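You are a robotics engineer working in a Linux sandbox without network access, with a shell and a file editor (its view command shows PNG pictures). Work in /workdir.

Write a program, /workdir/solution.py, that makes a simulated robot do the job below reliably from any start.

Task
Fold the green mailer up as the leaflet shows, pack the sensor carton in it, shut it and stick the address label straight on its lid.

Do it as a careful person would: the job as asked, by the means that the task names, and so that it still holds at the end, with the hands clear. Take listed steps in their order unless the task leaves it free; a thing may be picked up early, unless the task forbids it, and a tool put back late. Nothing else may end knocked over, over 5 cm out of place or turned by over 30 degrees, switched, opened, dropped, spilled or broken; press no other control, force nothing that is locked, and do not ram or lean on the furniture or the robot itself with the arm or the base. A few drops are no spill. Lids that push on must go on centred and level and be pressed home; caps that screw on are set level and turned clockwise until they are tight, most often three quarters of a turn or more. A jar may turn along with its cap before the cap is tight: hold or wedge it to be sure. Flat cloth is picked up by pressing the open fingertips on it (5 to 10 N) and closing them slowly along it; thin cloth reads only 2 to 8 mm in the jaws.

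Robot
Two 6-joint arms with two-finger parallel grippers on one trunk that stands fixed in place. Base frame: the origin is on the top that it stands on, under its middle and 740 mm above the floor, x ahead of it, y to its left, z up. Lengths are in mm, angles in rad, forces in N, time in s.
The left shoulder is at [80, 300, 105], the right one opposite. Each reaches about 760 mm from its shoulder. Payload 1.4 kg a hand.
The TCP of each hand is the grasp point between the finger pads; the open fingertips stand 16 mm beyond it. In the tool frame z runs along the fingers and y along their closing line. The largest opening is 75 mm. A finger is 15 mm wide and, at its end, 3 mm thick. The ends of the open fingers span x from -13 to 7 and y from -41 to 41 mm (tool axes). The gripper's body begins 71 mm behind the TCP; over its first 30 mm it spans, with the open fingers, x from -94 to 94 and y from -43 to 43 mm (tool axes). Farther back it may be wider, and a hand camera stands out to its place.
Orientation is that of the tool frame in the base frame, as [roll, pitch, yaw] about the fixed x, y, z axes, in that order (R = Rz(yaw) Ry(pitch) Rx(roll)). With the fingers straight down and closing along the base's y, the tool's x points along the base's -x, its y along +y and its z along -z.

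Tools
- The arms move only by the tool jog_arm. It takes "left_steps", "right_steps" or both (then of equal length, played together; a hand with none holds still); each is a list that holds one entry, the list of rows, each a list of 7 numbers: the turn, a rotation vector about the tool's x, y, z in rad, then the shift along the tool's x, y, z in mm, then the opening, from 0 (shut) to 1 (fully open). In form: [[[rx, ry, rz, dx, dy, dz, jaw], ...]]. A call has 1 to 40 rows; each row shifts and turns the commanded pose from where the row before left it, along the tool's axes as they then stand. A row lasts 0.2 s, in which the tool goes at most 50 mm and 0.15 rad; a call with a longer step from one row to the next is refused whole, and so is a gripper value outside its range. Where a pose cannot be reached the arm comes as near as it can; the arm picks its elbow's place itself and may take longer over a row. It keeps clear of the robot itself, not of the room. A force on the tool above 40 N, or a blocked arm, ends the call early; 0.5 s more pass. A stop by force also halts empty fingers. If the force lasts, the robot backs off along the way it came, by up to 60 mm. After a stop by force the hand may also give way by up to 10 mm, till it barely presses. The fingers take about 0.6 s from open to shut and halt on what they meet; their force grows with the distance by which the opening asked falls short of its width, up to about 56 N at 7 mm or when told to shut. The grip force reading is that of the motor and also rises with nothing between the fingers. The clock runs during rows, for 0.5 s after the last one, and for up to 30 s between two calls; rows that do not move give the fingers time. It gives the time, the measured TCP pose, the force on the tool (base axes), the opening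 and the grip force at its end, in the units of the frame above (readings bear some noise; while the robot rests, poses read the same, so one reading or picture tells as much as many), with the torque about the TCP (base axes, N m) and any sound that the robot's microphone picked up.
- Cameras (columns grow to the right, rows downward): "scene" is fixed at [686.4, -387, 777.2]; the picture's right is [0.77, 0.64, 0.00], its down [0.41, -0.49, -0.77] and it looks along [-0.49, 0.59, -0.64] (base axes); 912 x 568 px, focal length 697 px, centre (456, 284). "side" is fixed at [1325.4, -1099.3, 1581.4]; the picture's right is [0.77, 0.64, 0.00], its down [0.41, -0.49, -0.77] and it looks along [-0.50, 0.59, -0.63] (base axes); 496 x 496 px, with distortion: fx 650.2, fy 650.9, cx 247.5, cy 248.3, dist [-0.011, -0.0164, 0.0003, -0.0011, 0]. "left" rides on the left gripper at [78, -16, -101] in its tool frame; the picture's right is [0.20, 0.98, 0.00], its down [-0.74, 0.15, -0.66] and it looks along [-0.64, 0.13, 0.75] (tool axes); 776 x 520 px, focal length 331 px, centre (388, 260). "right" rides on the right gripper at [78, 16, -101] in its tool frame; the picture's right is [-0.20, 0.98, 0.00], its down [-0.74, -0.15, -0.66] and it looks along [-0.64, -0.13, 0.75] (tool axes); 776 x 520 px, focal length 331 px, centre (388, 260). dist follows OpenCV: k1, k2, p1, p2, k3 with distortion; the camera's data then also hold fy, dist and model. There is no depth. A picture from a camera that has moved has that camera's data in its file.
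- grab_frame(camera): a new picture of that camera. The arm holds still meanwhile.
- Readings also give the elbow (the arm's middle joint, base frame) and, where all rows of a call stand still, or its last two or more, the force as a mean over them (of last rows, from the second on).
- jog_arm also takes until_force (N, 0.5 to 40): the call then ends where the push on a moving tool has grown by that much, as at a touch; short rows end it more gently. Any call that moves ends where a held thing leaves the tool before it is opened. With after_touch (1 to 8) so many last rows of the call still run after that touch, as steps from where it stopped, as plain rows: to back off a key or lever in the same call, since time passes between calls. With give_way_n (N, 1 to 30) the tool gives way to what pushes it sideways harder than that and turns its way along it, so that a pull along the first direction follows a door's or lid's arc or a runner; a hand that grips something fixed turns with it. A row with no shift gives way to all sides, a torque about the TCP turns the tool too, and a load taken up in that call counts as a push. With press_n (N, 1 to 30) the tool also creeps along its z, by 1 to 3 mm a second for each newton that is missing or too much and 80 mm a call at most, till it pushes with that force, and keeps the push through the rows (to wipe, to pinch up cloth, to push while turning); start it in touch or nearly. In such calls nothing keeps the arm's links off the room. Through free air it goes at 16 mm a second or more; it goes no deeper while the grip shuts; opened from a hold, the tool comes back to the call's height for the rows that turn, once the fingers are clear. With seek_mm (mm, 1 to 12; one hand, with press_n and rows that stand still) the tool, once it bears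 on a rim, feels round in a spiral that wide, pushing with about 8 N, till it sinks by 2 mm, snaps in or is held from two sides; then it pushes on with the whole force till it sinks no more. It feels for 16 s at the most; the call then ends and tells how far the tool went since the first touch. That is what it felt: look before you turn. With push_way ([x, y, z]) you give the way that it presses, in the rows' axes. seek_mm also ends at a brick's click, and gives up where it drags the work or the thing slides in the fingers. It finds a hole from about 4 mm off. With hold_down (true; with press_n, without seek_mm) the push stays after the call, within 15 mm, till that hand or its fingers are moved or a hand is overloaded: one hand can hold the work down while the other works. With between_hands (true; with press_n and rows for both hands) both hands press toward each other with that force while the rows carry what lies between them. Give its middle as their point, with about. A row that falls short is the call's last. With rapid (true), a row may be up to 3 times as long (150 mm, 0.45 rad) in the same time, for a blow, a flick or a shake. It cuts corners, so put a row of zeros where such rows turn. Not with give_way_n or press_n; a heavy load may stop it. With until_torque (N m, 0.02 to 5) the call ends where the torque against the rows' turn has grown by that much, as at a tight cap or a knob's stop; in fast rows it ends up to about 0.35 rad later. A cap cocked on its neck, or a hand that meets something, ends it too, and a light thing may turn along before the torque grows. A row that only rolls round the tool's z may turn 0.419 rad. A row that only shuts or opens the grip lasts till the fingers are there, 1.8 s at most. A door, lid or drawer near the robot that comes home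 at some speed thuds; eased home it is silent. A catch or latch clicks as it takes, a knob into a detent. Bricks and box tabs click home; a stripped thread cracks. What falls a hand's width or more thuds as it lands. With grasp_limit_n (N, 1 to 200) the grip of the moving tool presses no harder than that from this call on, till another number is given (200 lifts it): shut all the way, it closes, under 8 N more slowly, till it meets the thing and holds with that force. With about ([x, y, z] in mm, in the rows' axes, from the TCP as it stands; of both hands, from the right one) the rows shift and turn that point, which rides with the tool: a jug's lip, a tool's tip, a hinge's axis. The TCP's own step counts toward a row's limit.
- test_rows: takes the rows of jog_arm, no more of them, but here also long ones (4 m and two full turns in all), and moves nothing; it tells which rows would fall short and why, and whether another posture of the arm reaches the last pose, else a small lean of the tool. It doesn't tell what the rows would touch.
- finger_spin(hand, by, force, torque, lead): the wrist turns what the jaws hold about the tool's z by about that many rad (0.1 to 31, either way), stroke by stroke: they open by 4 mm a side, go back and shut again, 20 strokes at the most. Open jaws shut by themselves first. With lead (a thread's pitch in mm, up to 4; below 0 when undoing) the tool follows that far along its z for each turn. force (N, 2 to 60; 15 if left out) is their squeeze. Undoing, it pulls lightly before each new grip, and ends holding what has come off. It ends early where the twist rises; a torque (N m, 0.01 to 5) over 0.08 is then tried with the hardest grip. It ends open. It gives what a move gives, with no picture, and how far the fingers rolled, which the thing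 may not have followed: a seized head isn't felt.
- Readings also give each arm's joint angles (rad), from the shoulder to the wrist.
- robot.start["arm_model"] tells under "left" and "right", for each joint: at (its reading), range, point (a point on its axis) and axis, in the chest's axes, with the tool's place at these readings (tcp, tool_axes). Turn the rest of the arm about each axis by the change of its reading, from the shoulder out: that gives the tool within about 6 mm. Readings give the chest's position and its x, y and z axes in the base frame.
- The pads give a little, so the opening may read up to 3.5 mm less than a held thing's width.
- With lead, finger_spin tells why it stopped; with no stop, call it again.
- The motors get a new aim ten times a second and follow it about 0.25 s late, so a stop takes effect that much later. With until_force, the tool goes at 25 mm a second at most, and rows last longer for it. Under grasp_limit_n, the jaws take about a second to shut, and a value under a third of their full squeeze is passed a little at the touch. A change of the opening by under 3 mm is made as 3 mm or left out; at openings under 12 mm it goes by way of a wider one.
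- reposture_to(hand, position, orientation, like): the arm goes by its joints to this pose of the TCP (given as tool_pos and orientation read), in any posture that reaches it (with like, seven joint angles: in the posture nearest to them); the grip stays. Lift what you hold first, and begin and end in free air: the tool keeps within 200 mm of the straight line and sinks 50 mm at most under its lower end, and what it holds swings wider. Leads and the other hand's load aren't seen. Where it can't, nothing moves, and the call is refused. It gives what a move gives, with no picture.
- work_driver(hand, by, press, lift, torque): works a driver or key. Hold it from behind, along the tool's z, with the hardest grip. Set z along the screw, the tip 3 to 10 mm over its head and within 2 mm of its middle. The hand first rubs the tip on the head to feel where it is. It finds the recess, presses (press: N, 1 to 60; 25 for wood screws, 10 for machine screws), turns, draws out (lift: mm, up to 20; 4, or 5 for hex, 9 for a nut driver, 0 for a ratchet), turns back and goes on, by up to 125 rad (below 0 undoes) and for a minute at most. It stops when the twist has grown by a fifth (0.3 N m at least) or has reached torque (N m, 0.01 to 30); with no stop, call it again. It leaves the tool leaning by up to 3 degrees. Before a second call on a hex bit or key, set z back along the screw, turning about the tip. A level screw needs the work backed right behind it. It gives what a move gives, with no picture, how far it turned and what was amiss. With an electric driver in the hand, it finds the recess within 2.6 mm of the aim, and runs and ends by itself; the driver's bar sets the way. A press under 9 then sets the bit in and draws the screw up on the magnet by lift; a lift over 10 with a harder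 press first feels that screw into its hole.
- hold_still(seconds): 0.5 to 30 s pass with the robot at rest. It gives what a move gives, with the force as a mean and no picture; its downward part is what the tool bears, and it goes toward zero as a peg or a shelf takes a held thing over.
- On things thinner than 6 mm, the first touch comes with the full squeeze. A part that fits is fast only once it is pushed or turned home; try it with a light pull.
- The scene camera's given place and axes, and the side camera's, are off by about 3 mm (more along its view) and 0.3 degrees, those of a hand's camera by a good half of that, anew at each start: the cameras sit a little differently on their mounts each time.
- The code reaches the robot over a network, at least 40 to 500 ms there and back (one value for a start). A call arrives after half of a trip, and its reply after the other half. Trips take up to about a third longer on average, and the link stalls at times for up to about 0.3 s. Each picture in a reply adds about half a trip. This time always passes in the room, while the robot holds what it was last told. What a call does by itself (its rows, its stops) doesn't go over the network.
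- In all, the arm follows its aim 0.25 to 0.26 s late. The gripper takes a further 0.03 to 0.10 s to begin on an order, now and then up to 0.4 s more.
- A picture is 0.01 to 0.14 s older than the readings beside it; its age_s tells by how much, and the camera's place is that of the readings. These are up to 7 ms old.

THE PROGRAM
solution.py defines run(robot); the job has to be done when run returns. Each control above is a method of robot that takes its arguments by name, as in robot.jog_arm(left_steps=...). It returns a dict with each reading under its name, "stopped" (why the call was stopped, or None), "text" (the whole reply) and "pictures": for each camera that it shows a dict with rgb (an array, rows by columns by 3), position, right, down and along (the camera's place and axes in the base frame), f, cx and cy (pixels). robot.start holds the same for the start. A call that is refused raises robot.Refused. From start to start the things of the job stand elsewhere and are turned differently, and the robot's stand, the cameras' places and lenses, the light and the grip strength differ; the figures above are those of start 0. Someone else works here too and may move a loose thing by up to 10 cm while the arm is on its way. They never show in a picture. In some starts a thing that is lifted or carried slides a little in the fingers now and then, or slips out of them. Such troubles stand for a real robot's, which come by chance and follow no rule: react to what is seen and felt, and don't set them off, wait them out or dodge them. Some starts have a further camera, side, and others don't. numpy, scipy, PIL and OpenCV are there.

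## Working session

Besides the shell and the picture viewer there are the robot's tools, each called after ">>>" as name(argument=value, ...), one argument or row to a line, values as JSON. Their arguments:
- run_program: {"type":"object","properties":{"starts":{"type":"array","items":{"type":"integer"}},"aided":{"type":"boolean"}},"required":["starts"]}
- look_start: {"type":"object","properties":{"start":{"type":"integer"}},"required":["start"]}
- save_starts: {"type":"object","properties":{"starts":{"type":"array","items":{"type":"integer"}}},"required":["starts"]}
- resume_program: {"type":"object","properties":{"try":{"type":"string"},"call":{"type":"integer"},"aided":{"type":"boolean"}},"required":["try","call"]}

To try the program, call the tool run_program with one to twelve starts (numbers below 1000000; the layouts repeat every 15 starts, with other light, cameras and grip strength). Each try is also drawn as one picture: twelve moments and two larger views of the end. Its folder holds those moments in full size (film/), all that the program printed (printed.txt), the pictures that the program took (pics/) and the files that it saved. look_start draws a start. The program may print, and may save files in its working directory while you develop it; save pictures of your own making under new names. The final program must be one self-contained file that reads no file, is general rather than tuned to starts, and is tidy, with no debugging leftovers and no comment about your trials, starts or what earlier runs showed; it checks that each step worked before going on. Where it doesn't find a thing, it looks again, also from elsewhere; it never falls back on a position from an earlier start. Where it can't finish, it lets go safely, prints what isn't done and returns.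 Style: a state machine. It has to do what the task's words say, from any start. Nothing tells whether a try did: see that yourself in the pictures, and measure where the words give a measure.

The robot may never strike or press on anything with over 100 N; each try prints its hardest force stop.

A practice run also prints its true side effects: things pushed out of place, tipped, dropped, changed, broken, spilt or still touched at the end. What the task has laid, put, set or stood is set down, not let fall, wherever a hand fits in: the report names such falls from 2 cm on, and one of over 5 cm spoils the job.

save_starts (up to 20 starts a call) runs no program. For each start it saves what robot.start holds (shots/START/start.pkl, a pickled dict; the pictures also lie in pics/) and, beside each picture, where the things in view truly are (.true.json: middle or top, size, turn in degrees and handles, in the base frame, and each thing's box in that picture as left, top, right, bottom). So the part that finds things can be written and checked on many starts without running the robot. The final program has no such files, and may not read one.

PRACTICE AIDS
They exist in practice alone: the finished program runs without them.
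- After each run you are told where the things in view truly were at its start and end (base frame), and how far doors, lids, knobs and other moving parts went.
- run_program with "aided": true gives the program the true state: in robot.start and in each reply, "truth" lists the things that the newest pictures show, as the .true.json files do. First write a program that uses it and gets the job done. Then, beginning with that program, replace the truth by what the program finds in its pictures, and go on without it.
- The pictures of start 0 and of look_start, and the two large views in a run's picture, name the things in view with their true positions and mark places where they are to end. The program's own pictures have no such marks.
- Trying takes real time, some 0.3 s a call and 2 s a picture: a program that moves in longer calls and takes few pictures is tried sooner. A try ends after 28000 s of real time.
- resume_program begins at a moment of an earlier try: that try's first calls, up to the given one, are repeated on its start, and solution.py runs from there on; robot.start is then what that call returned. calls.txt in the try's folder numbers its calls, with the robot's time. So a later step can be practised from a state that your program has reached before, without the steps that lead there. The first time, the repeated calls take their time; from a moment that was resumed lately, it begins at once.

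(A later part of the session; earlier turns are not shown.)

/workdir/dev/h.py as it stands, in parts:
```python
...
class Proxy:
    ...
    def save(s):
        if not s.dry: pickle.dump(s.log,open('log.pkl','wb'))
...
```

>>> run_program(
  starts=[427,429,436,437,438,439,440,441,442,443,444,445],
)

```text
start 427: the program ran to its end; ended at 1110 s after 488 calls; force stops 1, the hardest at 40 N; side effects: none; picture: runs/083_start427/film.png
truly, at the start (base frame, mm): green mailer middle [259.0, 301.0, 2.0], turned 81.0 degrees; sensor carton middle [145.0, -125.0, 16.0], turned 91.0 degrees; green mailer inside top [255.0, 301.0, 3.0], turned 81.0 degrees; address label middle [127.0, 544.0, 75.0], turned 91.0 degrees; green mailer front wall middle [343.0, 287.0, 2.0], turned to 0.0 degrees (shut 90.0, open 0.0); green mailer right front ear middle [359.0, 396.0, 2.0], turned to -0.0 degrees (shut 90.0, open 0.0); green mailer left front ear middle [325.0, 179.0, 2.0], turned to -0.0 degrees (shut 90.0, open 0.0); green mailer right outer wall middle [277.0, 417.0, 2.0], turned to -0.0 degrees (shut 90.0, open 0.0); green mailer right wall top middle [282.0, 449.0, 2.0], turned to 0.0 degrees (shut 90.0, open 0.0); green mailer left outer wall middle [240.0, 184.0, 2.0], turned to -0.0 degrees (shut 90.0, open 0.0); green mailer right inner wall middle [287.0, 480.0, 2.0], turned to 0.0 degrees (shut 90.0, open 0.0); green mailer left wall top middle [235.0, 152.0, 2.0], turned to 0.0 degrees (shut 90.0, open 0.0); green mailer back wall middle [174.0, 314.0, 2.0], turned to -0.0 degrees (shut 90.0, open 0.0); green mailer right back ear middle [193.0, 422.0, 2.0], turned to 0.0 degrees (shut 90.0, open 0.0); green mailer left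 inner wall middle [230.0, 121.0, 2.0], turned to 0.0 degrees (shut 90.0, open 0.0); green mailer left back ear middle [158.0, 205.0, 2.0], turned to 0.0 degrees (shut 90.0, open 0.0)
truly, at the end (base frame, mm): green mailer middle [329.0, -34.0, 2.0], turned -91.0 degrees; sensor carton middle [339.0, -29.0, 19.0], turned 89.0 degrees; address label middle [329.0, -51.0, 59.0], turned -93.0 degrees; label feeder middle [92.0, 544.0, 38.0], turned 91.0 degrees
truly, parts that move: green mailer front wall turns from 90 (shut) to 0 (open) degrees: 0 at the start, 0 to 139.4 on the way, 89.1 at the end; green mailer right front ear turns from 90 (shut) to 0 (open) degrees: -0 at the start, -6.7 to 161.5 on the way, 89.5 at the end; green mailer left front ear turns from 90 (shut) to 0 (open) degrees: -0 at the start, -6.7 to 163.8 on the way, 89.5 at the end; green mailer right outer wall turns from 90 (shut) to 0 (open) degrees: -0 at the start, -0 to 90.4 on the way, 89.6 at the end; green mailer right wall top turns from 90 (shut) to 0 (open) degrees: 0 at the start, 0 to 98.3 on the way, 82.2 at the end; green mailer left outer wall turns from 90 (shut) to 0 (open) degrees: -0 at the start, -0 to 90.4 on the way, 89.5 at the end; green mailer right inner wall turns from 90 (shut) to 0 (open) degrees: 0 at the start, 0 to 110.6 on the way, 97 at the end; green mailer left wall top turns from 90 (shut) to 0 (open) degrees: 0 at the start, -0.1 to 98 on the way, 94.8 at the end
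Done.

start 429: the program ran to its end; ended at 1237 s after 555 calls; force stops 1, the hardest at 40 N; side effects: none; picture: runs/083_start429/film.png
truly, at the start (base frame, mm): green mailer middle [227.0, 192.0, 2.0], turned 120.0 degrees; sensor carton middle [126.0, -121.0, 16.0], turned 89.0 degrees; green mailer inside top [224.0, 190.0, 3.0], turned 120.0 degrees; address label middle [138.0, 549.0, 75.0], turned 89.0 degrees; green mailer front wall middle [301.0, 235.0, 2.0], turned to 0.0 degrees (shut 90.0, open 0.0); green mailer right front ear middle [245.0, 329.0, 2.0], turned to -0.0 degrees (shut 90.0, open 0.0); green mailer left front ear middle [355.0, 140.0, 2.0], turned to -0.0 degrees (shut 90.0, open 0.0); green mailer right outer wall middle [168.0, 294.0, 2.0], turned to -0.0 degrees (shut 90.0, open 0.0); green mailer left outer wall middle [286.0, 91.0, 2.0], turned to -0.0 degrees (shut 90.0, open 0.0); green mailer right wall top middle [152.0, 322.0, 2.0], turned to 0.0 degrees (shut 90.0, open 0.0); green mailer left wall top middle [303.0, 63.0, 2.0], turned to 0.0 degrees (shut 90.0, open 0.0); green mailer right inner wall middle [136.0, 349.0, 2.0], turned to 0.0 degrees (shut 90.0, open 0.0); green mailer left inner wall middle [319.0, 35.0, 2.0], turned to 0.0 degrees (shut 90.0, open 0.0); green mailer back wall middle [153.0, 149.0, 2.0], turned to -0.0 degrees (shut 90.0, open 0.0); green mailer right back ear middle [99.0, 245.0, 2.0], turned to 0.0 degrees (shut 90.0, open 0.0); green mailer left back ear middle [210.0, 55.0, 2.0], turned to 0.0 degrees (shut 90.0, open 0.0)
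truly, at the end (base frame, mm): green mailer middle [334.0, -40.0, 2.0], turned -92.0 degrees; sensor carton middle [337.0, -38.0, 19.0], turned 88.0 degrees; green mailer inside top [338.0, -40.0, 3.0], turned -92.0 degrees; address label middle [330.0, -59.0, 59.0], turned -95.0 degrees; label feeder middle [102.0, 550.0, 38.0], turned 89.0 degrees
truly, parts that move: green mailer front wall turns from 90 (shut) to 0 (open) degrees: 0 at the start, 0 to 139.6 on the way, 89.2 at the end; green mailer right front ear turns from 90 (shut) to 0 (open) degrees: -0 at the start, -6.7 to 160.8 on the way, 89.5 at the end; green mailer left front ear turns from 90 (shut) to 0 (open) degrees: -0 at the start, -6.7 to 159.8 on the way, 89.5 at the end; green mailer right outer wall turns from 90 (shut) to 0 (open) degrees: -0 at the start, -0 to 90.4 on the way, 89.6 at the end; green mailer left outer wall turns from 90 (shut) to 0 (open) degrees: -0 at the start, -0.2 to 90.4 on the way, 89.5 at the end; green mailer right wall top turns from 90 (shut) to 0 (open) degrees: 0 at the start, -0.1 to 98.3 on the way, 80.4 at the end; green mailer left wall top turns from 90 (shut) to 0 (open) degrees: 0 at the start, 0 to 98.4 on the way, 94.8 at the end; green mailer right inner wall turns from 90 (shut) to 0 (open) degrees: 0 at the start, -0.1 to 106.1 on the way, 98.8 at the end
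Trying again to pack the carton: the carton is not in the fingers.
Done.

start 436: the program ran to its end; ended at 1070 s after 484 calls; force stops 1, the hardest at 40 N; side effects: none; picture: runs/083_start436/film.png
truly, at the start (base frame, mm): green mailer middle [199.0, 242.0, 2.0], turned 103.0 degrees; sensor carton middle [136.0, -116.0, 16.0], turned 91.0 degrees; green mailer inside top [195.0, 241.0, 3.0], turned 103.0 degrees; address label middle [124.0, 554.0, 75.0], turned 91.0 degrees; green mailer front wall middle [282.0, 262.0, 2.0], turned to 0.0 degrees (shut 90.0, open 0.0); green mailer right front ear middle [256.0, 368.0, 2.0], turned to -0.0 degrees (shut 90.0, open 0.0); green mailer left front ear middle [307.0, 154.0, 2.0], turned to -0.0 degrees (shut 90.0, open 0.0); green mailer right outer wall middle [172.0, 356.0, 2.0], turned to -0.0 degrees (shut 90.0, open 0.0); green mailer left outer wall middle [226.0, 127.0, 2.0], turned to -0.0 degrees (shut 90.0, open 0.0); green mailer right wall top middle [164.0, 388.0, 2.0], turned to 0.0 degrees (shut 90.0, open 0.0); green mailer left wall top middle [234.0, 96.0, 2.0], turned to 0.0 degrees (shut 90.0, open 0.0); green mailer right inner wall middle [157.0, 418.0, 2.0], turned to 0.0 degrees (shut 90.0, open 0.0); green mailer left inner wall middle [241.0, 65.0, 2.0], turned to 0.0 degrees (shut 90.0, open 0.0); green mailer back wall middle [116.0, 222.0, 2.0], turned to -0.0 degrees (shut 90.0, open 0.0); green mailer right back ear middle [92.0, 329.0, 2.0], turned to 0.0 degrees (shut 90.0, open 0.0); green mailer left back ear middle [143.0, 115.0, 2.0], turned to 0.0 degrees (shut 90.0, open 0.0)
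truly, at the end (base frame, mm): green mailer middle [329.0, -32.0, 2.0], turned -91.0 degrees; sensor carton middle [335.0, -32.0, 19.0], turned 89.0 degrees; green mailer inside top [333.0, -32.0, 3.0], turned -91.0 degrees; address label middle [331.0, -50.0, 59.0], turned -91.0 degrees; label feeder middle [88.0, 554.0, 38.0], turned 91.0 degrees; green mailer right front ear middle [296.0, -117.0, 30.0], turned to 89.5 degrees (shut 90.0, open 0.0); green mailer right wall top middle [328.0, -118.0, 60.0], turned to 82.4 degrees (shut 90.0, open 0.0)
truly, parts that move: green mailer front wall turns from 90 (shut) to 0 (open) degrees: 0 at the start, 0 to 139.1 on the way, 89.2 at the end; green mailer right front ear turns from 90 (shut) to 0 (open) degrees: -0 at the start, -6.3 to 160.4 on the way, 89.5 at the end; green mailer left front ear turns from 90 (shut) to 0 (open) degrees: -0 at the start, -6.3 to 163.1 on the way, 89.5 at the end; green mailer right outer wall turns from 90 (shut) to 0 (open) degrees: -0 at the start, -0 to 90 on the way, 89.6 at the end; green mailer left outer wall turns from 90 (shut) to 0 (open) degrees: -0 at the start, -0.1 to 90.4 on the way, 89.5 at the end; green mailer right wall top turns from 90 (shut) to 0 (open) degrees: 0 at the start, -0.2 to 98.3 on the way, 82.4 at the end; green mailer left wall top turns from 90 (shut) to 0 (open) degrees: 0 at the start, -0.1 to 98.3 on the way, 94.8 at the end; green mailer right inner wall turns from 90 (shut) to 0 (open) degrees: 0 at the start, -0.1 to 106.8 on the way, 96.9 at the end
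Done.

start 437: the program ran to its end; ended at 1011 s after 475 calls; force stops 0; side effects: none; picture: runs/083_start437/film.png
truly, at the start (base frame, mm): green mailer middle [215.0, 319.0, 2.0], turned 69.0 degrees; sensor carton middle [91.0, -84.0, 16.0], turned 90.0 degrees; green mailer inside top [212.0, 320.0, 3.0], turned 69.0 degrees; address label middle [87.0, 586.0, 75.0], turned 90.0 degrees; green mailer front wall middle [295.0, 288.0, 2.0], turned to 0.0 degrees (shut 90.0, open 0.0); green mailer right front ear middle [333.0, 391.0, 2.0], turned to -0.0 degrees (shut 90.0, open 0.0); green mailer left front ear middle [255.0, 186.0, 2.0], turned to -0.0 degrees (shut 90.0, open 0.0); green mailer right outer wall middle [257.0, 428.0, 2.0], turned to -0.0 degrees (shut 90.0, open 0.0); green mailer right wall top middle [269.0, 459.0, 2.0], turned to 0.0 degrees (shut 90.0, open 0.0); green mailer right inner wall middle [280.0, 488.0, 2.0], turned to 0.0 degrees (shut 90.0, open 0.0); green mailer left outer wall middle [174.0, 209.0, 2.0], turned to -0.0 degrees (shut 90.0, open 0.0); green mailer left wall top middle [162.0, 178.0, 2.0], turned to 0.0 degrees (shut 90.0, open 0.0); green mailer back wall middle [135.0, 349.0, 2.0], turned to -0.0 degrees (shut 90.0, open 0.0); green mailer right back ear middle [176.0, 451.0, 2.0], turned to 0.0 degrees (shut 90.0, open 0.0); green mailer left inner wall middle [151.0, 149.0, 2.0], turned to 0.0 degrees (shut 90.0, open 0.0); green mailer left back ear middle [98.0, 246.0, 2.0], turned to 0.0 degrees (shut 90.0, open 0.0)
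truly, at the end (base frame, mm): green mailer middle [300.0, -30.0, 2.0], turned -89.0 degrees; sensor carton middle [306.0, -29.0, 19.0], turned 91.0 degrees; green mailer inside top [304.0, -30.0, 3.0], turned -89.0 degrees; address label middle [304.0, -49.0, 59.0], turned -88.0 degrees; label feeder middle [51.0, 586.0, 38.0], turned 90.0 degrees; green mailer right wall top middle [302.0, -116.0, 60.0], turned to 81.5 degrees (shut 90.0, open 0.0)
truly, parts that move: green mailer front wall turns from 90 (shut) to 0 (open) degrees: 0 at the start, 0 to 140.8 on the way, 89.3 at the end; green mailer right front ear turns from 90 (shut) to 0 (open) degrees: -0 at the start, -9 to 162.8 on the way, 89.5 at the end; green mailer left front ear turns from 90 (shut) to 0 (open) degrees: -0 at the start, -19.4 to 162.2 on the way, 89.5 at the end; green mailer right outer wall turns from 90 (shut) to 0 (open) degrees: -0 at the start, -0 to 90.4 on the way, 89.6 at the end; green mailer right wall top turns from 90 (shut) to 0 (open) degrees: 0 at the start, 0 to 98.3 on the way, 81.5 at the end; green mailer right inner wall turns from 90 (shut) to 0 (open) degrees: 0 at the start, 0 to 111.3 on the way, 97.8 at the end; green mailer left outer wall turns from 90 (shut) to 0 (open) degrees: -0 at the start, -0 to 90.4 on the way, 89.5 at the end; green mailer left wall top turns from 90 (shut) to 0 (open) degrees: 0 at the start, -0.1 to 98.2 on the way, 93.9 at the end
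Done.

start 438: the program ran to its end; ended at 1084 s after 495 calls; force stops 0; side effects: none; picture: runs/083_start438/film.png
truly, at the start (base frame, mm): green mailer middle [219.0, 241.0, 2.0], turned 64.0 degrees; sensor carton middle [130.0, -105.0, 16.0], turned 91.0 degrees; green mailer inside top [215.0, 243.0, 3.0], turned 64.0 degrees; address label middle [112.0, 565.0, 75.0], turned 91.0 degrees; green mailer right front ear middle [343.0, 302.0, 2.0], turned to -0.0 degrees (shut 90.0, open 0.0); green mailer right outer wall middle [271.0, 346.0, 2.0], turned to -0.0 degrees (shut 90.0, open 0.0); green mailer right wall top middle [285.0, 376.0, 2.0], turned to 0.0 degrees (shut 90.0, open 0.0); green mailer front wall middle [295.0, 203.0, 2.0], turned to 0.0 degrees (shut 90.0, open 0.0); green mailer right inner wall middle [299.0, 404.0, 2.0], turned to 0.0 degrees (shut 90.0, open 0.0); green mailer right back ear middle [192.0, 377.0, 2.0], turned to 0.0 degrees (shut 90.0, open 0.0); green mailer left front ear middle [245.0, 105.0, 2.0], turned to -0.0 degrees (shut 90.0, open 0.0); green mailer back wall middle [142.0, 279.0, 2.0], turned to -0.0 degrees (shut 90.0, open 0.0); green mailer left outer wall middle [167.0, 136.0, 2.0], turned to -0.0 degrees (shut 90.0, open 0.0); green mailer right lid wing middle [109.0, 405.0, 2.0], turned to 0.0 degrees (shut 90.0, open 0.0); green mailer left wall top middle [152.0, 107.0, 2.0], turned to 0.0 degrees (shut 90.0, open 0.0); green mailer left back ear middle [94.0, 180.0, 2.0], turned to 0.0 degrees (shut 90.0, open 0.0)
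truly, at the end (base frame, mm): green mailer middle [341.0, -37.0, 2.0], turned -88.0 degrees; sensor carton middle [340.0, -38.0, 19.0], turned 93.0 degrees; address label middle [342.0, -56.0, 59.0], turned -87.0 degrees; label feeder middle [76.0, 564.0, 38.0], turned 91.0 degrees
truly, parts that move: green mailer right front ear turns from 90 (shut) to 0 (open) degrees: -0 at the start, -6.7 to 161.3 on the way, 89.5 at the end; green mailer right outer wall turns from 90 (shut) to 0 (open) degrees: -0 at the start, -0 to 90.4 on the way, 89.6 at the end; green mailer right wall top turns from 90 (shut) to 0 (open) degrees: 0 at the start, -0.1 to 98.4 on the way, 83.1 at the end; green mailer front wall turns from 90 (shut) to 0 (open) degrees: 0 at the start, 0 to 139.7 on the way, 89.3 at the end; green mailer right inner wall turns from 90 (shut) to 0 (open) degrees: 0 at the start, 0 to 106.4 on the way, 96.2 at the end; green mailer right back ear turns from 90 (shut) to 0 (open) degrees: 0 at the start, -32.1 to 155.1 on the way, 89.5 at the end; green mailer left front ear turns from 90 (shut) to 0 (open) degrees: -0 at the start, -6.7 to 160 on the way, 89.5 at the end; green mailer back wall turns from 90 (shut) to 0 (open) degrees: -0 at the start, -0.9 to 149.3 on the way, 91.2 at the end
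Done.

start 439: the program ran to its end; ended at 1061 s after 464 calls; force stops 0; side effects: none; picture: runs/083_start439/film.png
truly, at the start (base frame, mm): green mailer middle [223.0, 279.0, 2.0], turned 112.0 degrees; sensor carton middle [127.0, -106.0, 16.0], turned 90.0 degrees; green mailer inside top [219.0, 278.0, 3.0], turned 112.0 degrees; address label middle [119.0, 564.0, 75.0], turned 90.0 degrees; green mailer front wall middle [302.0, 311.0, 2.0], turned to 0.0 degrees (shut 90.0, open 0.0); green mailer left front ear middle [342.0, 209.0, 2.0], turned to -0.0 degrees (shut 90.0, open 0.0); green mailer right front ear middle [260.0, 413.0, 2.0], turned to -0.0 degrees (shut 90.0, open 0.0); green mailer left outer wall middle [267.0, 171.0, 2.0], turned to -0.0 degrees (shut 90.0, open 0.0); green mailer left wall top middle [279.0, 141.0, 2.0], turned to 0.0 degrees (shut 90.0, open 0.0); green mailer left inner wall middle [291.0, 111.0, 2.0], turned to 0.0 degrees (shut 90.0, open 0.0); green mailer right outer wall middle [179.0, 388.0, 2.0], turned to -0.0 degrees (shut 90.0, open 0.0); green mailer back wall middle [144.0, 247.0, 2.0], turned to -0.0 degrees (shut 90.0, open 0.0); green mailer left back ear middle [186.0, 146.0, 2.0], turned to 0.0 degrees (shut 90.0, open 0.0); green mailer right wall top middle [167.0, 418.0, 2.0], turned to 0.0 degrees (shut 90.0, open 0.0); green mailer right inner wall middle [155.0, 448.0, 2.0], turned to 0.0 degrees (shut 90.0, open 0.0); green mailer right back ear middle [104.0, 350.0, 2.0], turned to 0.0 degrees (shut 90.0, open 0.0)
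truly, at the end (base frame, mm): green mailer middle [336.0, -37.0, 2.0], turned -91.0 degrees; sensor carton middle [342.0, -38.0, 19.0], turned 90.0 degrees; address label middle [339.0, -55.0, 59.0], turned -91.0 degrees; label feeder middle [83.0, 564.0, 38.0], turned 90.0 degrees; green mailer right front ear middle [303.0, -121.0, 30.0], turned to 89.5 degrees (shut 90.0, open 0.0); green mailer right wall top middle [335.0, -122.0, 60.0], turned to 82.2 degrees (shut 90.0, open 0.0)
truly, parts that move: green mailer front wall turns from 90 (shut) to 0 (open) degrees: 0 at the start, 0 to 139.1 on the way, 89.2 at the end; green mailer left front ear turns from 90 (shut) to 0 (open) degrees: -0 at the start, -6.2 to 162.4 on the way, 89.5 at the end; green mailer right front ear turns from 90 (shut) to 0 (open) degrees: -0 at the start, -6.2 to 164.8 on the way, 89.5 at the end; green mailer left outer wall turns from 90 (shut) to 0 (open) degrees: -0 at the start, -0 to 90.4 on the way, 89.5 at the end; green mailer left wall top turns from 90 (shut) to 0 (open) degrees: 0 at the start, 0 to 98.1 on the way, 94.8 at the end; green mailer left inner wall turns from 90 (shut) to 0 (open) degrees: 0 at the start, 0 to 110.4 on the way, 84.5 at the end; green mailer right outer wall turns from 90 (shut) to 0 (open) degrees: -0 at the start, -0 to 90.4 on the way, 89.6 at the end; green mailer back wall turns from 90 (shut) to 0 (open) degrees: -0 at the start, -2.2 to 148.5 on the way, 91.2 at the end
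Done.

start 440: the program ran to its end; ended at 1164 s after 492 calls; force stops 0; side effects: none; picture: runs/083_start440/film.png
truly, at the start (base frame, mm): green mailer middle [305.0, 215.0, 2.0], turned 90.0 degrees; sensor carton middle [142.0, -128.0, 16.0], turned 90.0 degrees; green mailer inside top [301.0, 215.0, 3.0], turned 90.0 degrees; address label middle [141.0, 542.0, 75.0], turned 90.0 degrees; green mailer right front ear middle [389.0, 325.0, 2.0], turned to -0.0 degrees (shut 90.0, open 0.0); green mailer front wall middle [390.0, 215.0, 2.0], turned to -0.0 degrees (shut 90.0, open 0.0); green mailer right outer wall middle [305.0, 333.0, 2.0], turned to -0.0 degrees (shut 90.0, open 0.0); green mailer right wall top middle [305.0, 365.0, 2.0], turned to 0.0 degrees (shut 90.0, open 0.0); green mailer right inner wall middle [305.0, 397.0, 2.0], turned to 0.0 degrees (shut 90.0, open 0.0); green mailer right back ear middle [221.0, 325.0, 2.0], turned to 0.0 degrees (shut 90.0, open 0.0); green mailer left front ear middle [389.0, 105.0, 2.0], turned to -0.0 degrees (shut 90.0, open 0.0); green mailer back wall middle [219.0, 215.0, 2.0], turned to -0.0 degrees (shut 90.0, open 0.0); green mailer left outer wall middle [305.0, 98.0, 2.0], turned to -0.0 degrees (shut 90.0, open 0.0); green mailer left wall top middle [305.0, 65.0, 2.0], turned to 0.0 degrees (shut 90.0, open 0.0); green mailer left back ear middle [221.0, 105.0, 2.0], turned to 0.0 degrees (shut 90.0, open 0.0); green mailer right lid wing middle [134.0, 313.0, 2.0], turned to 0.0 degrees (shut 90.0, open 0.0)
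truly, at the end (base frame, mm): green mailer middle [340.0, -31.0, 2.0], turned -91.0 degrees; sensor carton middle [348.0, -28.0, 19.0], turned 89.0 degrees; green mailer inside top [344.0, -31.0, 3.0], turned -91.0 degrees; address label middle [338.0, -51.0, 59.0], turned -91.0 degrees; label feeder middle [105.0, 542.0, 38.0], turned 90.0 degrees
truly, parts that move: green mailer right front ear turns from 90 (shut) to 0 (open) degrees: -0 at the start, -0.1 to 165.6 on the way, 89.5 at the end; green mailer front wall turns from 90 (shut) to 0 (open) degrees: -0 at the start, -0 to 133.2 on the way, 89.3 at the end; green mailer right outer wall turns from 90 (shut) to 0 (open) degrees: -0 at the start, -0 to 90.4 on the way, 89.6 at the end; green mailer right wall top turns from 90 (shut) to 0 (open) degrees: 0 at the start, -0.1 to 98.4 on the way, 82.1 at the end; green mailer right inner wall turns from 90 (shut) to 0 (open) degrees: 0 at the start, -0.1 to 105.5 on the way, 97.1 at the end; green mailer right back ear turns from 90 (shut) to 0 (open) degrees: 0 at the start, -29.6 to 155.7 on the way, 89.5 at the end; green mailer left front ear turns from 90 (shut) to 0 (open) degrees: -0 at the start, -0 to 163.6 on the way, 89.5 at the end; green mailer back wall turns from 90 (shut) to 0 (open) degrees: -0 at the start, -2 to 148.7 on the way, 91.1 at the end
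Done.

start 441: the program ran to its end; ended at 1060 s after 481 calls; force stops 1, the hardest at 40 N; side effects: none; picture: runs/083_start441/film.png
truly, at the start (base frame, mm): green mailer middle [209.0, 215.0, 2.0], turned 98.0 degrees; sensor carton middle [138.0, -123.0, 16.0], turned 91.0 degrees; green mailer inside top [205.0, 214.0, 3.0], turned 98.0 degrees; address label middle [119.0, 547.0, 75.0], turned 91.0 degrees; green mailer front wall middle [294.0, 227.0, 2.0], turned to 0.0 degrees (shut 90.0, open 0.0); green mailer right front ear middle [277.0, 335.0, 2.0], turned to -0.0 degrees (shut 90.0, open 0.0); green mailer left front ear middle [308.0, 118.0, 2.0], turned to -0.0 degrees (shut 90.0, open 0.0); green mailer right outer wall middle [193.0, 331.0, 2.0], turned to -0.0 degrees (shut 90.0, open 0.0); green mailer right wall top middle [188.0, 363.0, 2.0], turned to 0.0 degrees (shut 90.0, open 0.0); green mailer right inner wall middle [183.0, 395.0, 2.0], turned to 0.0 degrees (shut 90.0, open 0.0); green mailer left outer wall middle [226.0, 98.0, 2.0], turned to -0.0 degrees (shut 90.0, open 0.0); green mailer left wall top middle [230.0, 66.0, 2.0], turned to 0.0 degrees (shut 90.0, open 0.0); green mailer right back ear middle [110.0, 311.0, 2.0], turned to 0.0 degrees (shut 90.0, open 0.0); green mailer back wall middle [124.0, 203.0, 2.0], turned to -0.0 degrees (shut 90.0, open 0.0); green mailer left inner wall middle [235.0, 35.0, 2.0], turned to 0.0 degrees (shut 90.0, open 0.0); green mailer left back ear middle [141.0, 94.0, 2.0], turned to 0.0 degrees (shut 90.0, open 0.0)
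truly, at the end (base frame, mm): green mailer middle [336.0, -36.0, 2.0], turned -90.0 degrees; sensor carton middle [342.0, -34.0, 19.0], turned 89.0 degrees; green mailer inside top [340.0, -36.0, 3.0], turned -90.0 degrees; address label middle [338.0, -57.0, 59.0], turned -90.0 degrees; label feeder middle [83.0, 546.0, 38.0], turned 91.0 degrees
truly, parts that move: green mailer front wall turns from 90 (shut) to 0 (open) degrees: 0 at the start, 0 to 140.1 on the way, 89.2 at the end; green mailer right front ear turns from 90 (shut) to 0 (open) degrees: -0 at the start, -7.6 to 163.8 on the way, 89.5 at the end; green mailer left front ear turns from 90 (shut) to 0 (open) degrees: -0 at the start, -7.6 to 161.2 on the way, 89.5 at the end; green mailer right outer wall turns from 90 (shut) to 0 (open) degrees: -0 at the start, -0 to 90.4 on the way, 89.6 at the end; green mailer right wall top turns from 90 (shut) to 0 (open) degrees: 0 at the start, -0.1 to 98.4 on the way, 82.2 at the end; green mailer right inner wall turns from 90 (shut) to 0 (open) degrees: 0 at the start, -0.1 to 107.6 on the way, 97 at the end; green mailer left outer wall turns from 90 (shut) to 0 (open) degrees: -0 at the start, -0 to 90 on the way, 89.6 at the end; green mailer left wall top turns from 90 (shut) to 0 (open) degrees: 0 at the start, -0.1 to 98.2 on the way, 94.7 at the end
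Done.

start 442: the program ran to its end; ended at 1182 s after 508 calls; force stops 0; side effects: none; picture: runs/083_start442/film.png
truly, at the start (base frame, mm): green mailer middle [259.0, 301.0, 2.0], turned 81.0 degrees; sensor carton middle [145.0, -125.0, 16.0], turned 91.0 degrees; green mailer inside top [255.0, 301.0, 3.0], turned 81.0 degrees; address label middle [127.0, 544.0, 75.0], turned 91.0 degrees; green mailer front wall middle [343.0, 287.0, 2.0], turned to 0.0 degrees (shut 90.0, open 0.0); green mailer right front ear middle [359.0, 396.0, 2.0], turned to -0.0 degrees (shut 90.0, open 0.0); green mailer left front ear middle [325.0, 179.0, 2.0], turned to -0.0 degrees (shut 90.0, open 0.0); green mailer right outer wall middle [277.0, 417.0, 2.0], turned to -0.0 degrees (shut 90.0, open 0.0); green mailer right wall top middle [282.0, 449.0, 2.0], turned to 0.0 degrees (shut 90.0, open 0.0); green mailer left outer wall middle [240.0, 184.0, 2.0], turned to -0.0 degrees (shut 90.0, open 0.0); green mailer right inner wall middle [287.0, 480.0, 2.0], turned to 0.0 degrees (shut 90.0, open 0.0); green mailer left wall top middle [235.0, 152.0, 2.0], turned to 0.0 degrees (shut 90.0, open 0.0); green mailer back wall middle [174.0, 314.0, 2.0], turned to -0.0 degrees (shut 90.0, open 0.0); green mailer right back ear middle [193.0, 422.0, 2.0], turned to 0.0 degrees (shut 90.0, open 0.0); green mailer left inner wall middle [230.0, 121.0, 2.0], turned to 0.0 degrees (shut 90.0, open 0.0); green mailer left back ear middle [158.0, 205.0, 2.0], turned to 0.0 degrees (shut 90.0, open 0.0)
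truly, at the end (base frame, mm): green mailer middle [333.0, -37.0, 2.0], turned -90.0 degrees; sensor carton middle [339.0, -34.0, 19.0], turned 90.0 degrees; green mailer inside top [337.0, -37.0, 3.0], turned -90.0 degrees; address label middle [336.0, -58.0, 59.0], turned -90.0 degrees; label feeder middle [92.0, 544.0, 38.0], turned 91.0 degrees; green mailer right front ear middle [302.0, -123.0, 30.0], turned to 89.5 degrees (shut 90.0, open 0.0); green mailer right wall top middle [333.0, -123.0, 60.0], turned to 82.3 degrees (shut 90.0, open 0.0)
truly, parts that move: green mailer front wall turns from 90 (shut) to 0 (open) degrees: 0 at the start, 0 to 139.8 on the way, 89.2 at the end; green mailer right front ear turns from 90 (shut) to 0 (open) degrees: -0 at the start, -6.9 to 167.5 on the way, 89.5 at the end; green mailer left front ear turns from 90 (shut) to 0 (open) degrees: -0 at the start, -6.9 to 161 on the way, 89.5 at the end; green mailer right outer wall turns from 90 (shut) to 0 (open) degrees: -0 at the start, -0 to 90.3 on the way, 89.6 at the end; green mailer right wall top turns from 90 (shut) to 0 (open) degrees: 0 at the start, 0 to 98.4 on the way, 82.3 at the end; green mailer left outer wall turns from 90 (shut) to 0 (open) degrees: -0 at the start, -0 to 90.4 on the way, 89.5 at the end; green mailer right inner wall turns from 90 (shut) to 0 (open) degrees: 0 at the start, 0 to 110.2 on the way, 97 at the end; green mailer left wall top turns from 90 (shut) to 0 (open) degrees: 0 at the start, -0.1 to 98 on the way, 94.8 at the end
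Trying again to fold the lid's flaps and lead them in: the hands were stopped at the lid (out of reach).
Done.

start 443: the program ran to its end; ended at 1019 s after 478 calls; force stops 0; side effects: none; picture: runs/083_start443/film.png
truly, at the start (base frame, mm): green mailer middle [192.0, 220.0, 2.0], turned 81.0 degrees; sensor carton middle [122.0, -114.0, 16.0], turned 89.0 degrees; green mailer inside top [188.0, 221.0, 3.0], turned 81.0 degrees; address label middle [130.0, 556.0, 75.0], turned 89.0 degrees; green mailer right front ear middle [292.0, 316.0, 2.0], turned to -0.0 degrees (shut 90.0, open 0.0); green mailer front wall middle [276.0, 207.0, 2.0], turned to 0.0 degrees (shut 90.0, open 0.0); green mailer right outer wall middle [210.0, 337.0, 2.0], turned to -0.0 degrees (shut 90.0, open 0.0); green mailer right wall top middle [214.0, 369.0, 2.0], turned to 0.0 degrees (shut 90.0, open 0.0); green mailer right inner wall middle [219.0, 400.0, 2.0], turned to 0.0 degrees (shut 90.0, open 0.0); green mailer left front ear middle [258.0, 99.0, 2.0], turned to -0.0 degrees (shut 90.0, open 0.0); green mailer right back ear middle [125.0, 342.0, 2.0], turned to 0.0 degrees (shut 90.0, open 0.0); green mailer left outer wall middle [174.0, 104.0, 2.0], turned to -0.0 degrees (shut 90.0, open 0.0); green mailer back wall middle [107.0, 233.0, 2.0], turned to -0.0 degrees (shut 90.0, open 0.0); green mailer left wall top middle [169.0, 72.0, 2.0], turned to 0.0 degrees (shut 90.0, open 0.0); green mailer left inner wall middle [164.0, 41.0, 2.0], turned to 0.0 degrees (shut 90.0, open 0.0); green mailer left back ear middle [92.0, 125.0, 2.0], turned to 0.0 degrees (shut 90.0, open 0.0)
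truly, at the end (base frame, mm): green mailer middle [342.0, -33.0, 2.0], turned -91.0 degrees; sensor carton middle [346.0, -32.0, 19.0], turned 90.0 degrees; green mailer inside top [346.0, -33.0, 3.0], turned -91.0 degrees; address label middle [341.0, -54.0, 59.0], turned -90.0 degrees; label feeder middle [94.0, 556.0, 38.0], turned 89.0 degrees
truly, parts that move: green mailer right front ear turns from 90 (shut) to 0 (open) degrees: -0 at the start, -7.8 to 159.1 on the way, 89.5 at the end; green mailer front wall turns from 90 (shut) to 0 (open) degrees: 0 at the start, 0 to 140.2 on the way, 89.3 at the end; green mailer right outer wall turns from 90 (shut) to 0 (open) degrees: -0 at the start, -0 to 90.2 on the way, 89.6 at the end; green mailer right wall top turns from 90 (shut) to 0 (open) degrees: 0 at the start, -0.1 to 98.3 on the way, 82.6 at the end; green mailer right inner wall turns from 90 (shut) to 0 (open) degrees: 0 at the start, -0.1 to 110.6 on the way, 96.6 at the end; green mailer left front ear turns from 90 (shut) to 0 (open) degrees: -0 at the start, -7.8 to 162.3 on the way, 89.5 at the end; green mailer right back ear turns from 90 (shut) to 0 (open) degrees: 0 at the start, -27.8 to 144.7 on the way, 89.5 at the end; green mailer left outer wall turns from 90 (shut) to 0 (open) degrees: -0 at the start, -0 to 90.4 on the way, 89.5 at the end
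Done.

start 444: the program ran to its end; ended at 1137 s after 511 calls; force stops 0; side effects: none; picture: runs/083_start444/film.png
truly, at the start (base frame, mm): green mailer middle [227.0, 192.0, 2.0], turned 120.0 degrees; sensor carton middle [126.0, -121.0, 16.0], turned 89.0 degrees; green mailer inside top [224.0, 190.0, 3.0], turned 120.0 degrees; address label middle [138.0, 549.0, 75.0], turned 89.0 degrees; green mailer front wall middle [301.0, 235.0, 2.0], turned to 0.0 degrees (shut 90.0, open 0.0); green mailer right front ear middle [245.0, 329.0, 2.0], turned to -0.0 degrees (shut 90.0, open 0.0); green mailer left front ear middle [355.0, 140.0, 2.0], turned to -0.0 degrees (shut 90.0, open 0.0); green mailer right outer wall middle [168.0, 294.0, 2.0], turned to -0.0 degrees (shut 90.0, open 0.0); green mailer left outer wall middle [286.0, 91.0, 2.0], turned to -0.0 degrees (shut 90.0, open 0.0); green mailer right wall top middle [152.0, 322.0, 2.0], turned to 0.0 degrees (shut 90.0, open 0.0); green mailer left wall top middle [303.0, 63.0, 2.0], turned to 0.0 degrees (shut 90.0, open 0.0); green mailer right inner wall middle [136.0, 349.0, 2.0], turned to 0.0 degrees (shut 90.0, open 0.0); green mailer left inner wall middle [319.0, 35.0, 2.0], turned to 0.0 degrees (shut 90.0, open 0.0); green mailer back wall middle [153.0, 149.0, 2.0], turned to -0.0 degrees (shut 90.0, open 0.0); green mailer right back ear middle [99.0, 245.0, 2.0], turned to 0.0 degrees (shut 90.0, open 0.0); green mailer left back ear middle [210.0, 55.0, 2.0], turned to 0.0 degrees (shut 90.0, open 0.0)
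truly, at the end (base frame, mm): green mailer middle [354.0, -24.0, 2.0], turned -89.0 degrees; sensor carton middle [359.0, -23.0, 19.0], turned 90.0 degrees; green mailer inside top [358.0, -24.0, 3.0], turned -89.0 degrees; address label middle [354.0, -45.0, 59.0], turned -87.0 degrees; label feeder middle [102.0, 550.0, 38.0], turned 89.0 degrees
truly, parts that move: green mailer front wall turns from 90 (shut) to 0 (open) degrees: 0 at the start, 0 to 139.2 on the way, 89.3 at the end; green mailer right front ear turns from 90 (shut) to 0 (open) degrees: -0 at the start, -6.5 to 158.9 on the way, 89.5 at the end; green mailer left front ear turns from 90 (shut) to 0 (open) degrees: -0 at the start, -6.5 to 159.8 on the way, 89.5 at the end; green mailer right outer wall turns from 90 (shut) to 0 (open) degrees: -0 at the start, -0 to 90.3 on the way, 89.6 at the end; green mailer left outer wall turns from 90 (shut) to 0 (open) degrees: -0 at the start, -0 to 90.3 on the way, 89.5 at the end; green mailer right wall top turns from 90 (shut) to 0 (open) degrees: 0 at the start, -0.1 to 98.3 on the way, 81.9 at the end; green mailer left wall top turns from 90 (shut) to 0 (open) degrees: 0 at the start, 0 to 98 on the way, 94.7 at the end; green mailer right inner wall turns from 90 (shut) to 0 (open) degrees: 0 at the start, -0.1 to 110.8 on the way, 97.4 at the end
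Done.

start 445: the program ran to its end; ended at 1272 s after 521 calls; force stops 2, the hardest at 40 N; side effects: none; picture: runs/083_start445/film.png
truly, at the start (base frame, mm): green mailer middle [287.0, 187.0, 2.0], turned 66.0 degrees; sensor carton middle [126.0, -119.0, 16.0], turned 89.0 degrees; green mailer inside top [283.0, 189.0, 3.0], turned 66.0 degrees; address label middle [140.0, 551.0, 75.0], turned 89.0 degrees; green mailer right front ear middle [408.0, 254.0, 2.0], turned to -0.0 degrees (shut 90.0, open 0.0); green mailer right wall top middle [347.0, 325.0, 2.0], turned to 0.0 degrees (shut 90.0, open 0.0); green mailer right outer wall middle [334.0, 295.0, 2.0], turned to -0.0 degrees (shut 90.0, open 0.0); green mailer right inner wall middle [359.0, 354.0, 2.0], turned to 0.0 degrees (shut 90.0, open 0.0); green mailer front wall middle [365.0, 153.0, 2.0], turned to 0.0 degrees (shut 90.0, open 0.0); green mailer right back ear middle [253.0, 322.0, 2.0], turned to 0.0 degrees (shut 90.0, open 0.0); green mailer back wall middle [208.0, 222.0, 2.0], turned to -0.0 degrees (shut 90.0, open 0.0); green mailer right lid wing middle [170.0, 346.0, 2.0], turned to 0.0 degrees (shut 90.0, open 0.0); green mailer left front ear middle [320.0, 53.0, 2.0], turned to -0.0 degrees (shut 90.0, open 0.0); green mailer left outer wall middle [240.0, 80.0, 2.0], turned to -0.0 degrees (shut 90.0, open 0.0); green mailer lid middle [131.0, 255.0, 2.0], turned to -0.0 degrees (shut 90.0, open 0.0); green mailer left back ear middle [166.0, 121.0, 2.0], turned to 0.0 degrees (shut 90.0, open 0.0)
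truly, at the end (base frame, mm): green mailer middle [339.0, -36.0, 2.0], turned -91.0 degrees; sensor carton middle [342.0, -36.0, 19.0], turned 89.0 degrees; green mailer inside top [343.0, -36.0, 3.0], turned -91.0 degrees; address label middle [337.0, -58.0, 59.0], turned -90.0 degrees; label feeder middle [104.0, 552.0, 38.0], turned 89.0 degrees; mailer leaflet middle [-164.0, 231.0, 133.0], turned 91.0 degrees
truly, parts that move: green mailer right front ear turns from 90 (shut) to 0 (open) degrees: -0 at the start, -7.8 to 158.3 on the way, 89.5 at the end; green mailer right wall top turns from 90 (shut) to 0 (open) degrees: 0 at the start, -0.1 to 98.3 on the way, 82.2 at the end; green mailer right outer wall turns from 90 (shut) to 0 (open) degrees: -0 at the start, -0 to 90.3 on the way, 89.6 at the end; green mailer right inner wall turns from 90 (shut) to 0 (open) degrees: 0 at the start, 0 to 106 on the way, 97 at the end; green mailer front wall turns from 90 (shut) to 0 (open) degrees: 0 at the start, 0 to 140.2 on the way, 89.1 at the end; green mailer right back ear turns from 90 (shut) to 0 (open) degrees: 0 at the start, -31.9 to 149.2 on the way, 89.5 at the end; green mailer back wall turns from 90 (shut) to 0 (open) degrees: -0 at the start, -0.3 to 149.2 on the way, 91.3 at the end; green mailer right lid wing turns from 90 (shut) to 0 (open) degrees: 0 at the start, -32.2 to 141.7 on the way, 89 at the end
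Done.
```

```bash
cd /workdir; ls runs/083_start436/ runs/083_start436/film; python3 - <<'EOF'
from PIL import Image
im=Image.open('runs/083_start436/film.png'); print(im.size)
import glob
for f in sorted(glob.glob('runs/083_start436/film/*')): 
    try: print(f, Image.open(f).size)
    except Exception as e: print(f)
EOF
ls runs/083_start436/pics | tail -8
```

```text
runs/083_start436/:
calls.txt
film
film.png
pics
printed.txt
solution.py

runs/083_start436/film:
00_0s.png
01_66s.png
02_123s.png
03_244s.png
04_374s.png
05_471s.png
06_604s.png
07_695s.png
08_776s.png
09_815s.png
10_923s.png
11_1070s.png
(1280, 1000)
runs/083_start436/film/00_0s.png (640, 400)
runs/083_start436/film/01_66s.png (640, 400)
runs/083_start436/film/02_123s.png (640, 400)
runs/083_start436/film/03_244s.png (640, 400)
runs/083_start436/film/04_374s.png (640, 400)
runs/083_start436/film/05_471s.png (640, 400)
runs/083_start436/film/06_604s.png (640, 400)
runs/083_start436/film/07_695s.png (640, 400)
runs/083_start436/film/08_776s.png (640, 400)
runs/083_start436/film/09_815s.png (640, 400)
runs/083_start436/film/10_923s.png (640, 400)
runs/083_start436/film/11_1070s.png (640, 400)
466_left.json
466_left.png
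478_right.json
478_right.png
479_scene.json
479_scene.png
512_right.json
512_right.png
```

View /workdir/runs/083_start445/film.png

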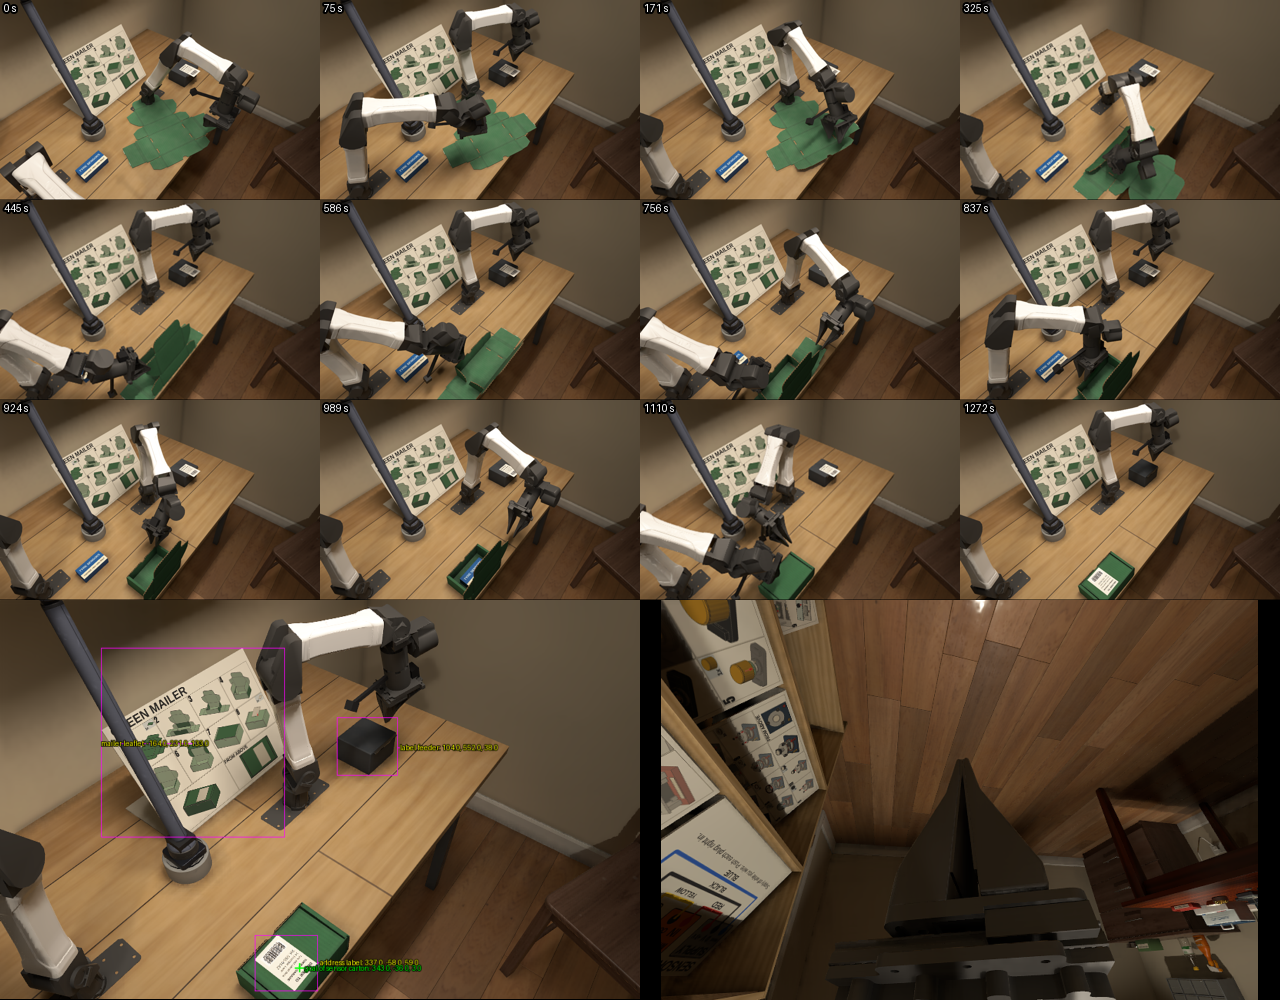

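```bash
cd /workdir; python3 - <<'EOF'
from PIL import Image, ImageDraw
import glob, re, os
runs=sorted(glob.glob('runs/083_start*'))
W,H=388,260
m=Image.new('RGB',(W*4,H*3))
for i,r in enumerate(runs):
    ps=sorted([p for p in glob.glob(r+'/pics/*.png') if 'right' in p or 'left' in p], key=lambda p:int(os.path.basename(p).split('_')[0]))
    im=Image.open(ps[-1]).convert('RGB').resize((W,H))
    ImageDraw.Draw(im).text((4,4), r[-3:]+' '+os.path.basename(ps[-1]), fill=(255,255,0))
    m.paste(im,((i%4)*W,(i//4)*H))
m.save('v/end083.png')
W,H=384,240
m=Image.new('RGB',(W*4,H*3))
for i,r in enumerate(runs):
    im=Image.open(sorted(glob.glob(r+'/film/*'))[-1]).convert('RGB').resize((W,H))
    ImageDraw.Draw(im).text((60,4), r[-3:], fill=(255,255,0))
    m.paste(im,((i%4)*W,(i//4)*H))
m.save('v/end083b.png')
EOF
cmp solution.py runs/083_start445/solution.py && echo same; grep -n "open(\|pickle\|truth\|\.save\|imwrite\|trace" solution.py | head; grep -n "#" solution.py | grep -i "start\b\|trial\|earlier\|run " | head; for s in 427 429 436 441 445 442; do echo == $s; grep -n -i "force" runs/083_start$s/calls.txt | cut -c1-220 | grep -i "stop" | head -5; done
```

```text
same
== 427
== 429
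== 436
== 441
== 445
== 442
```

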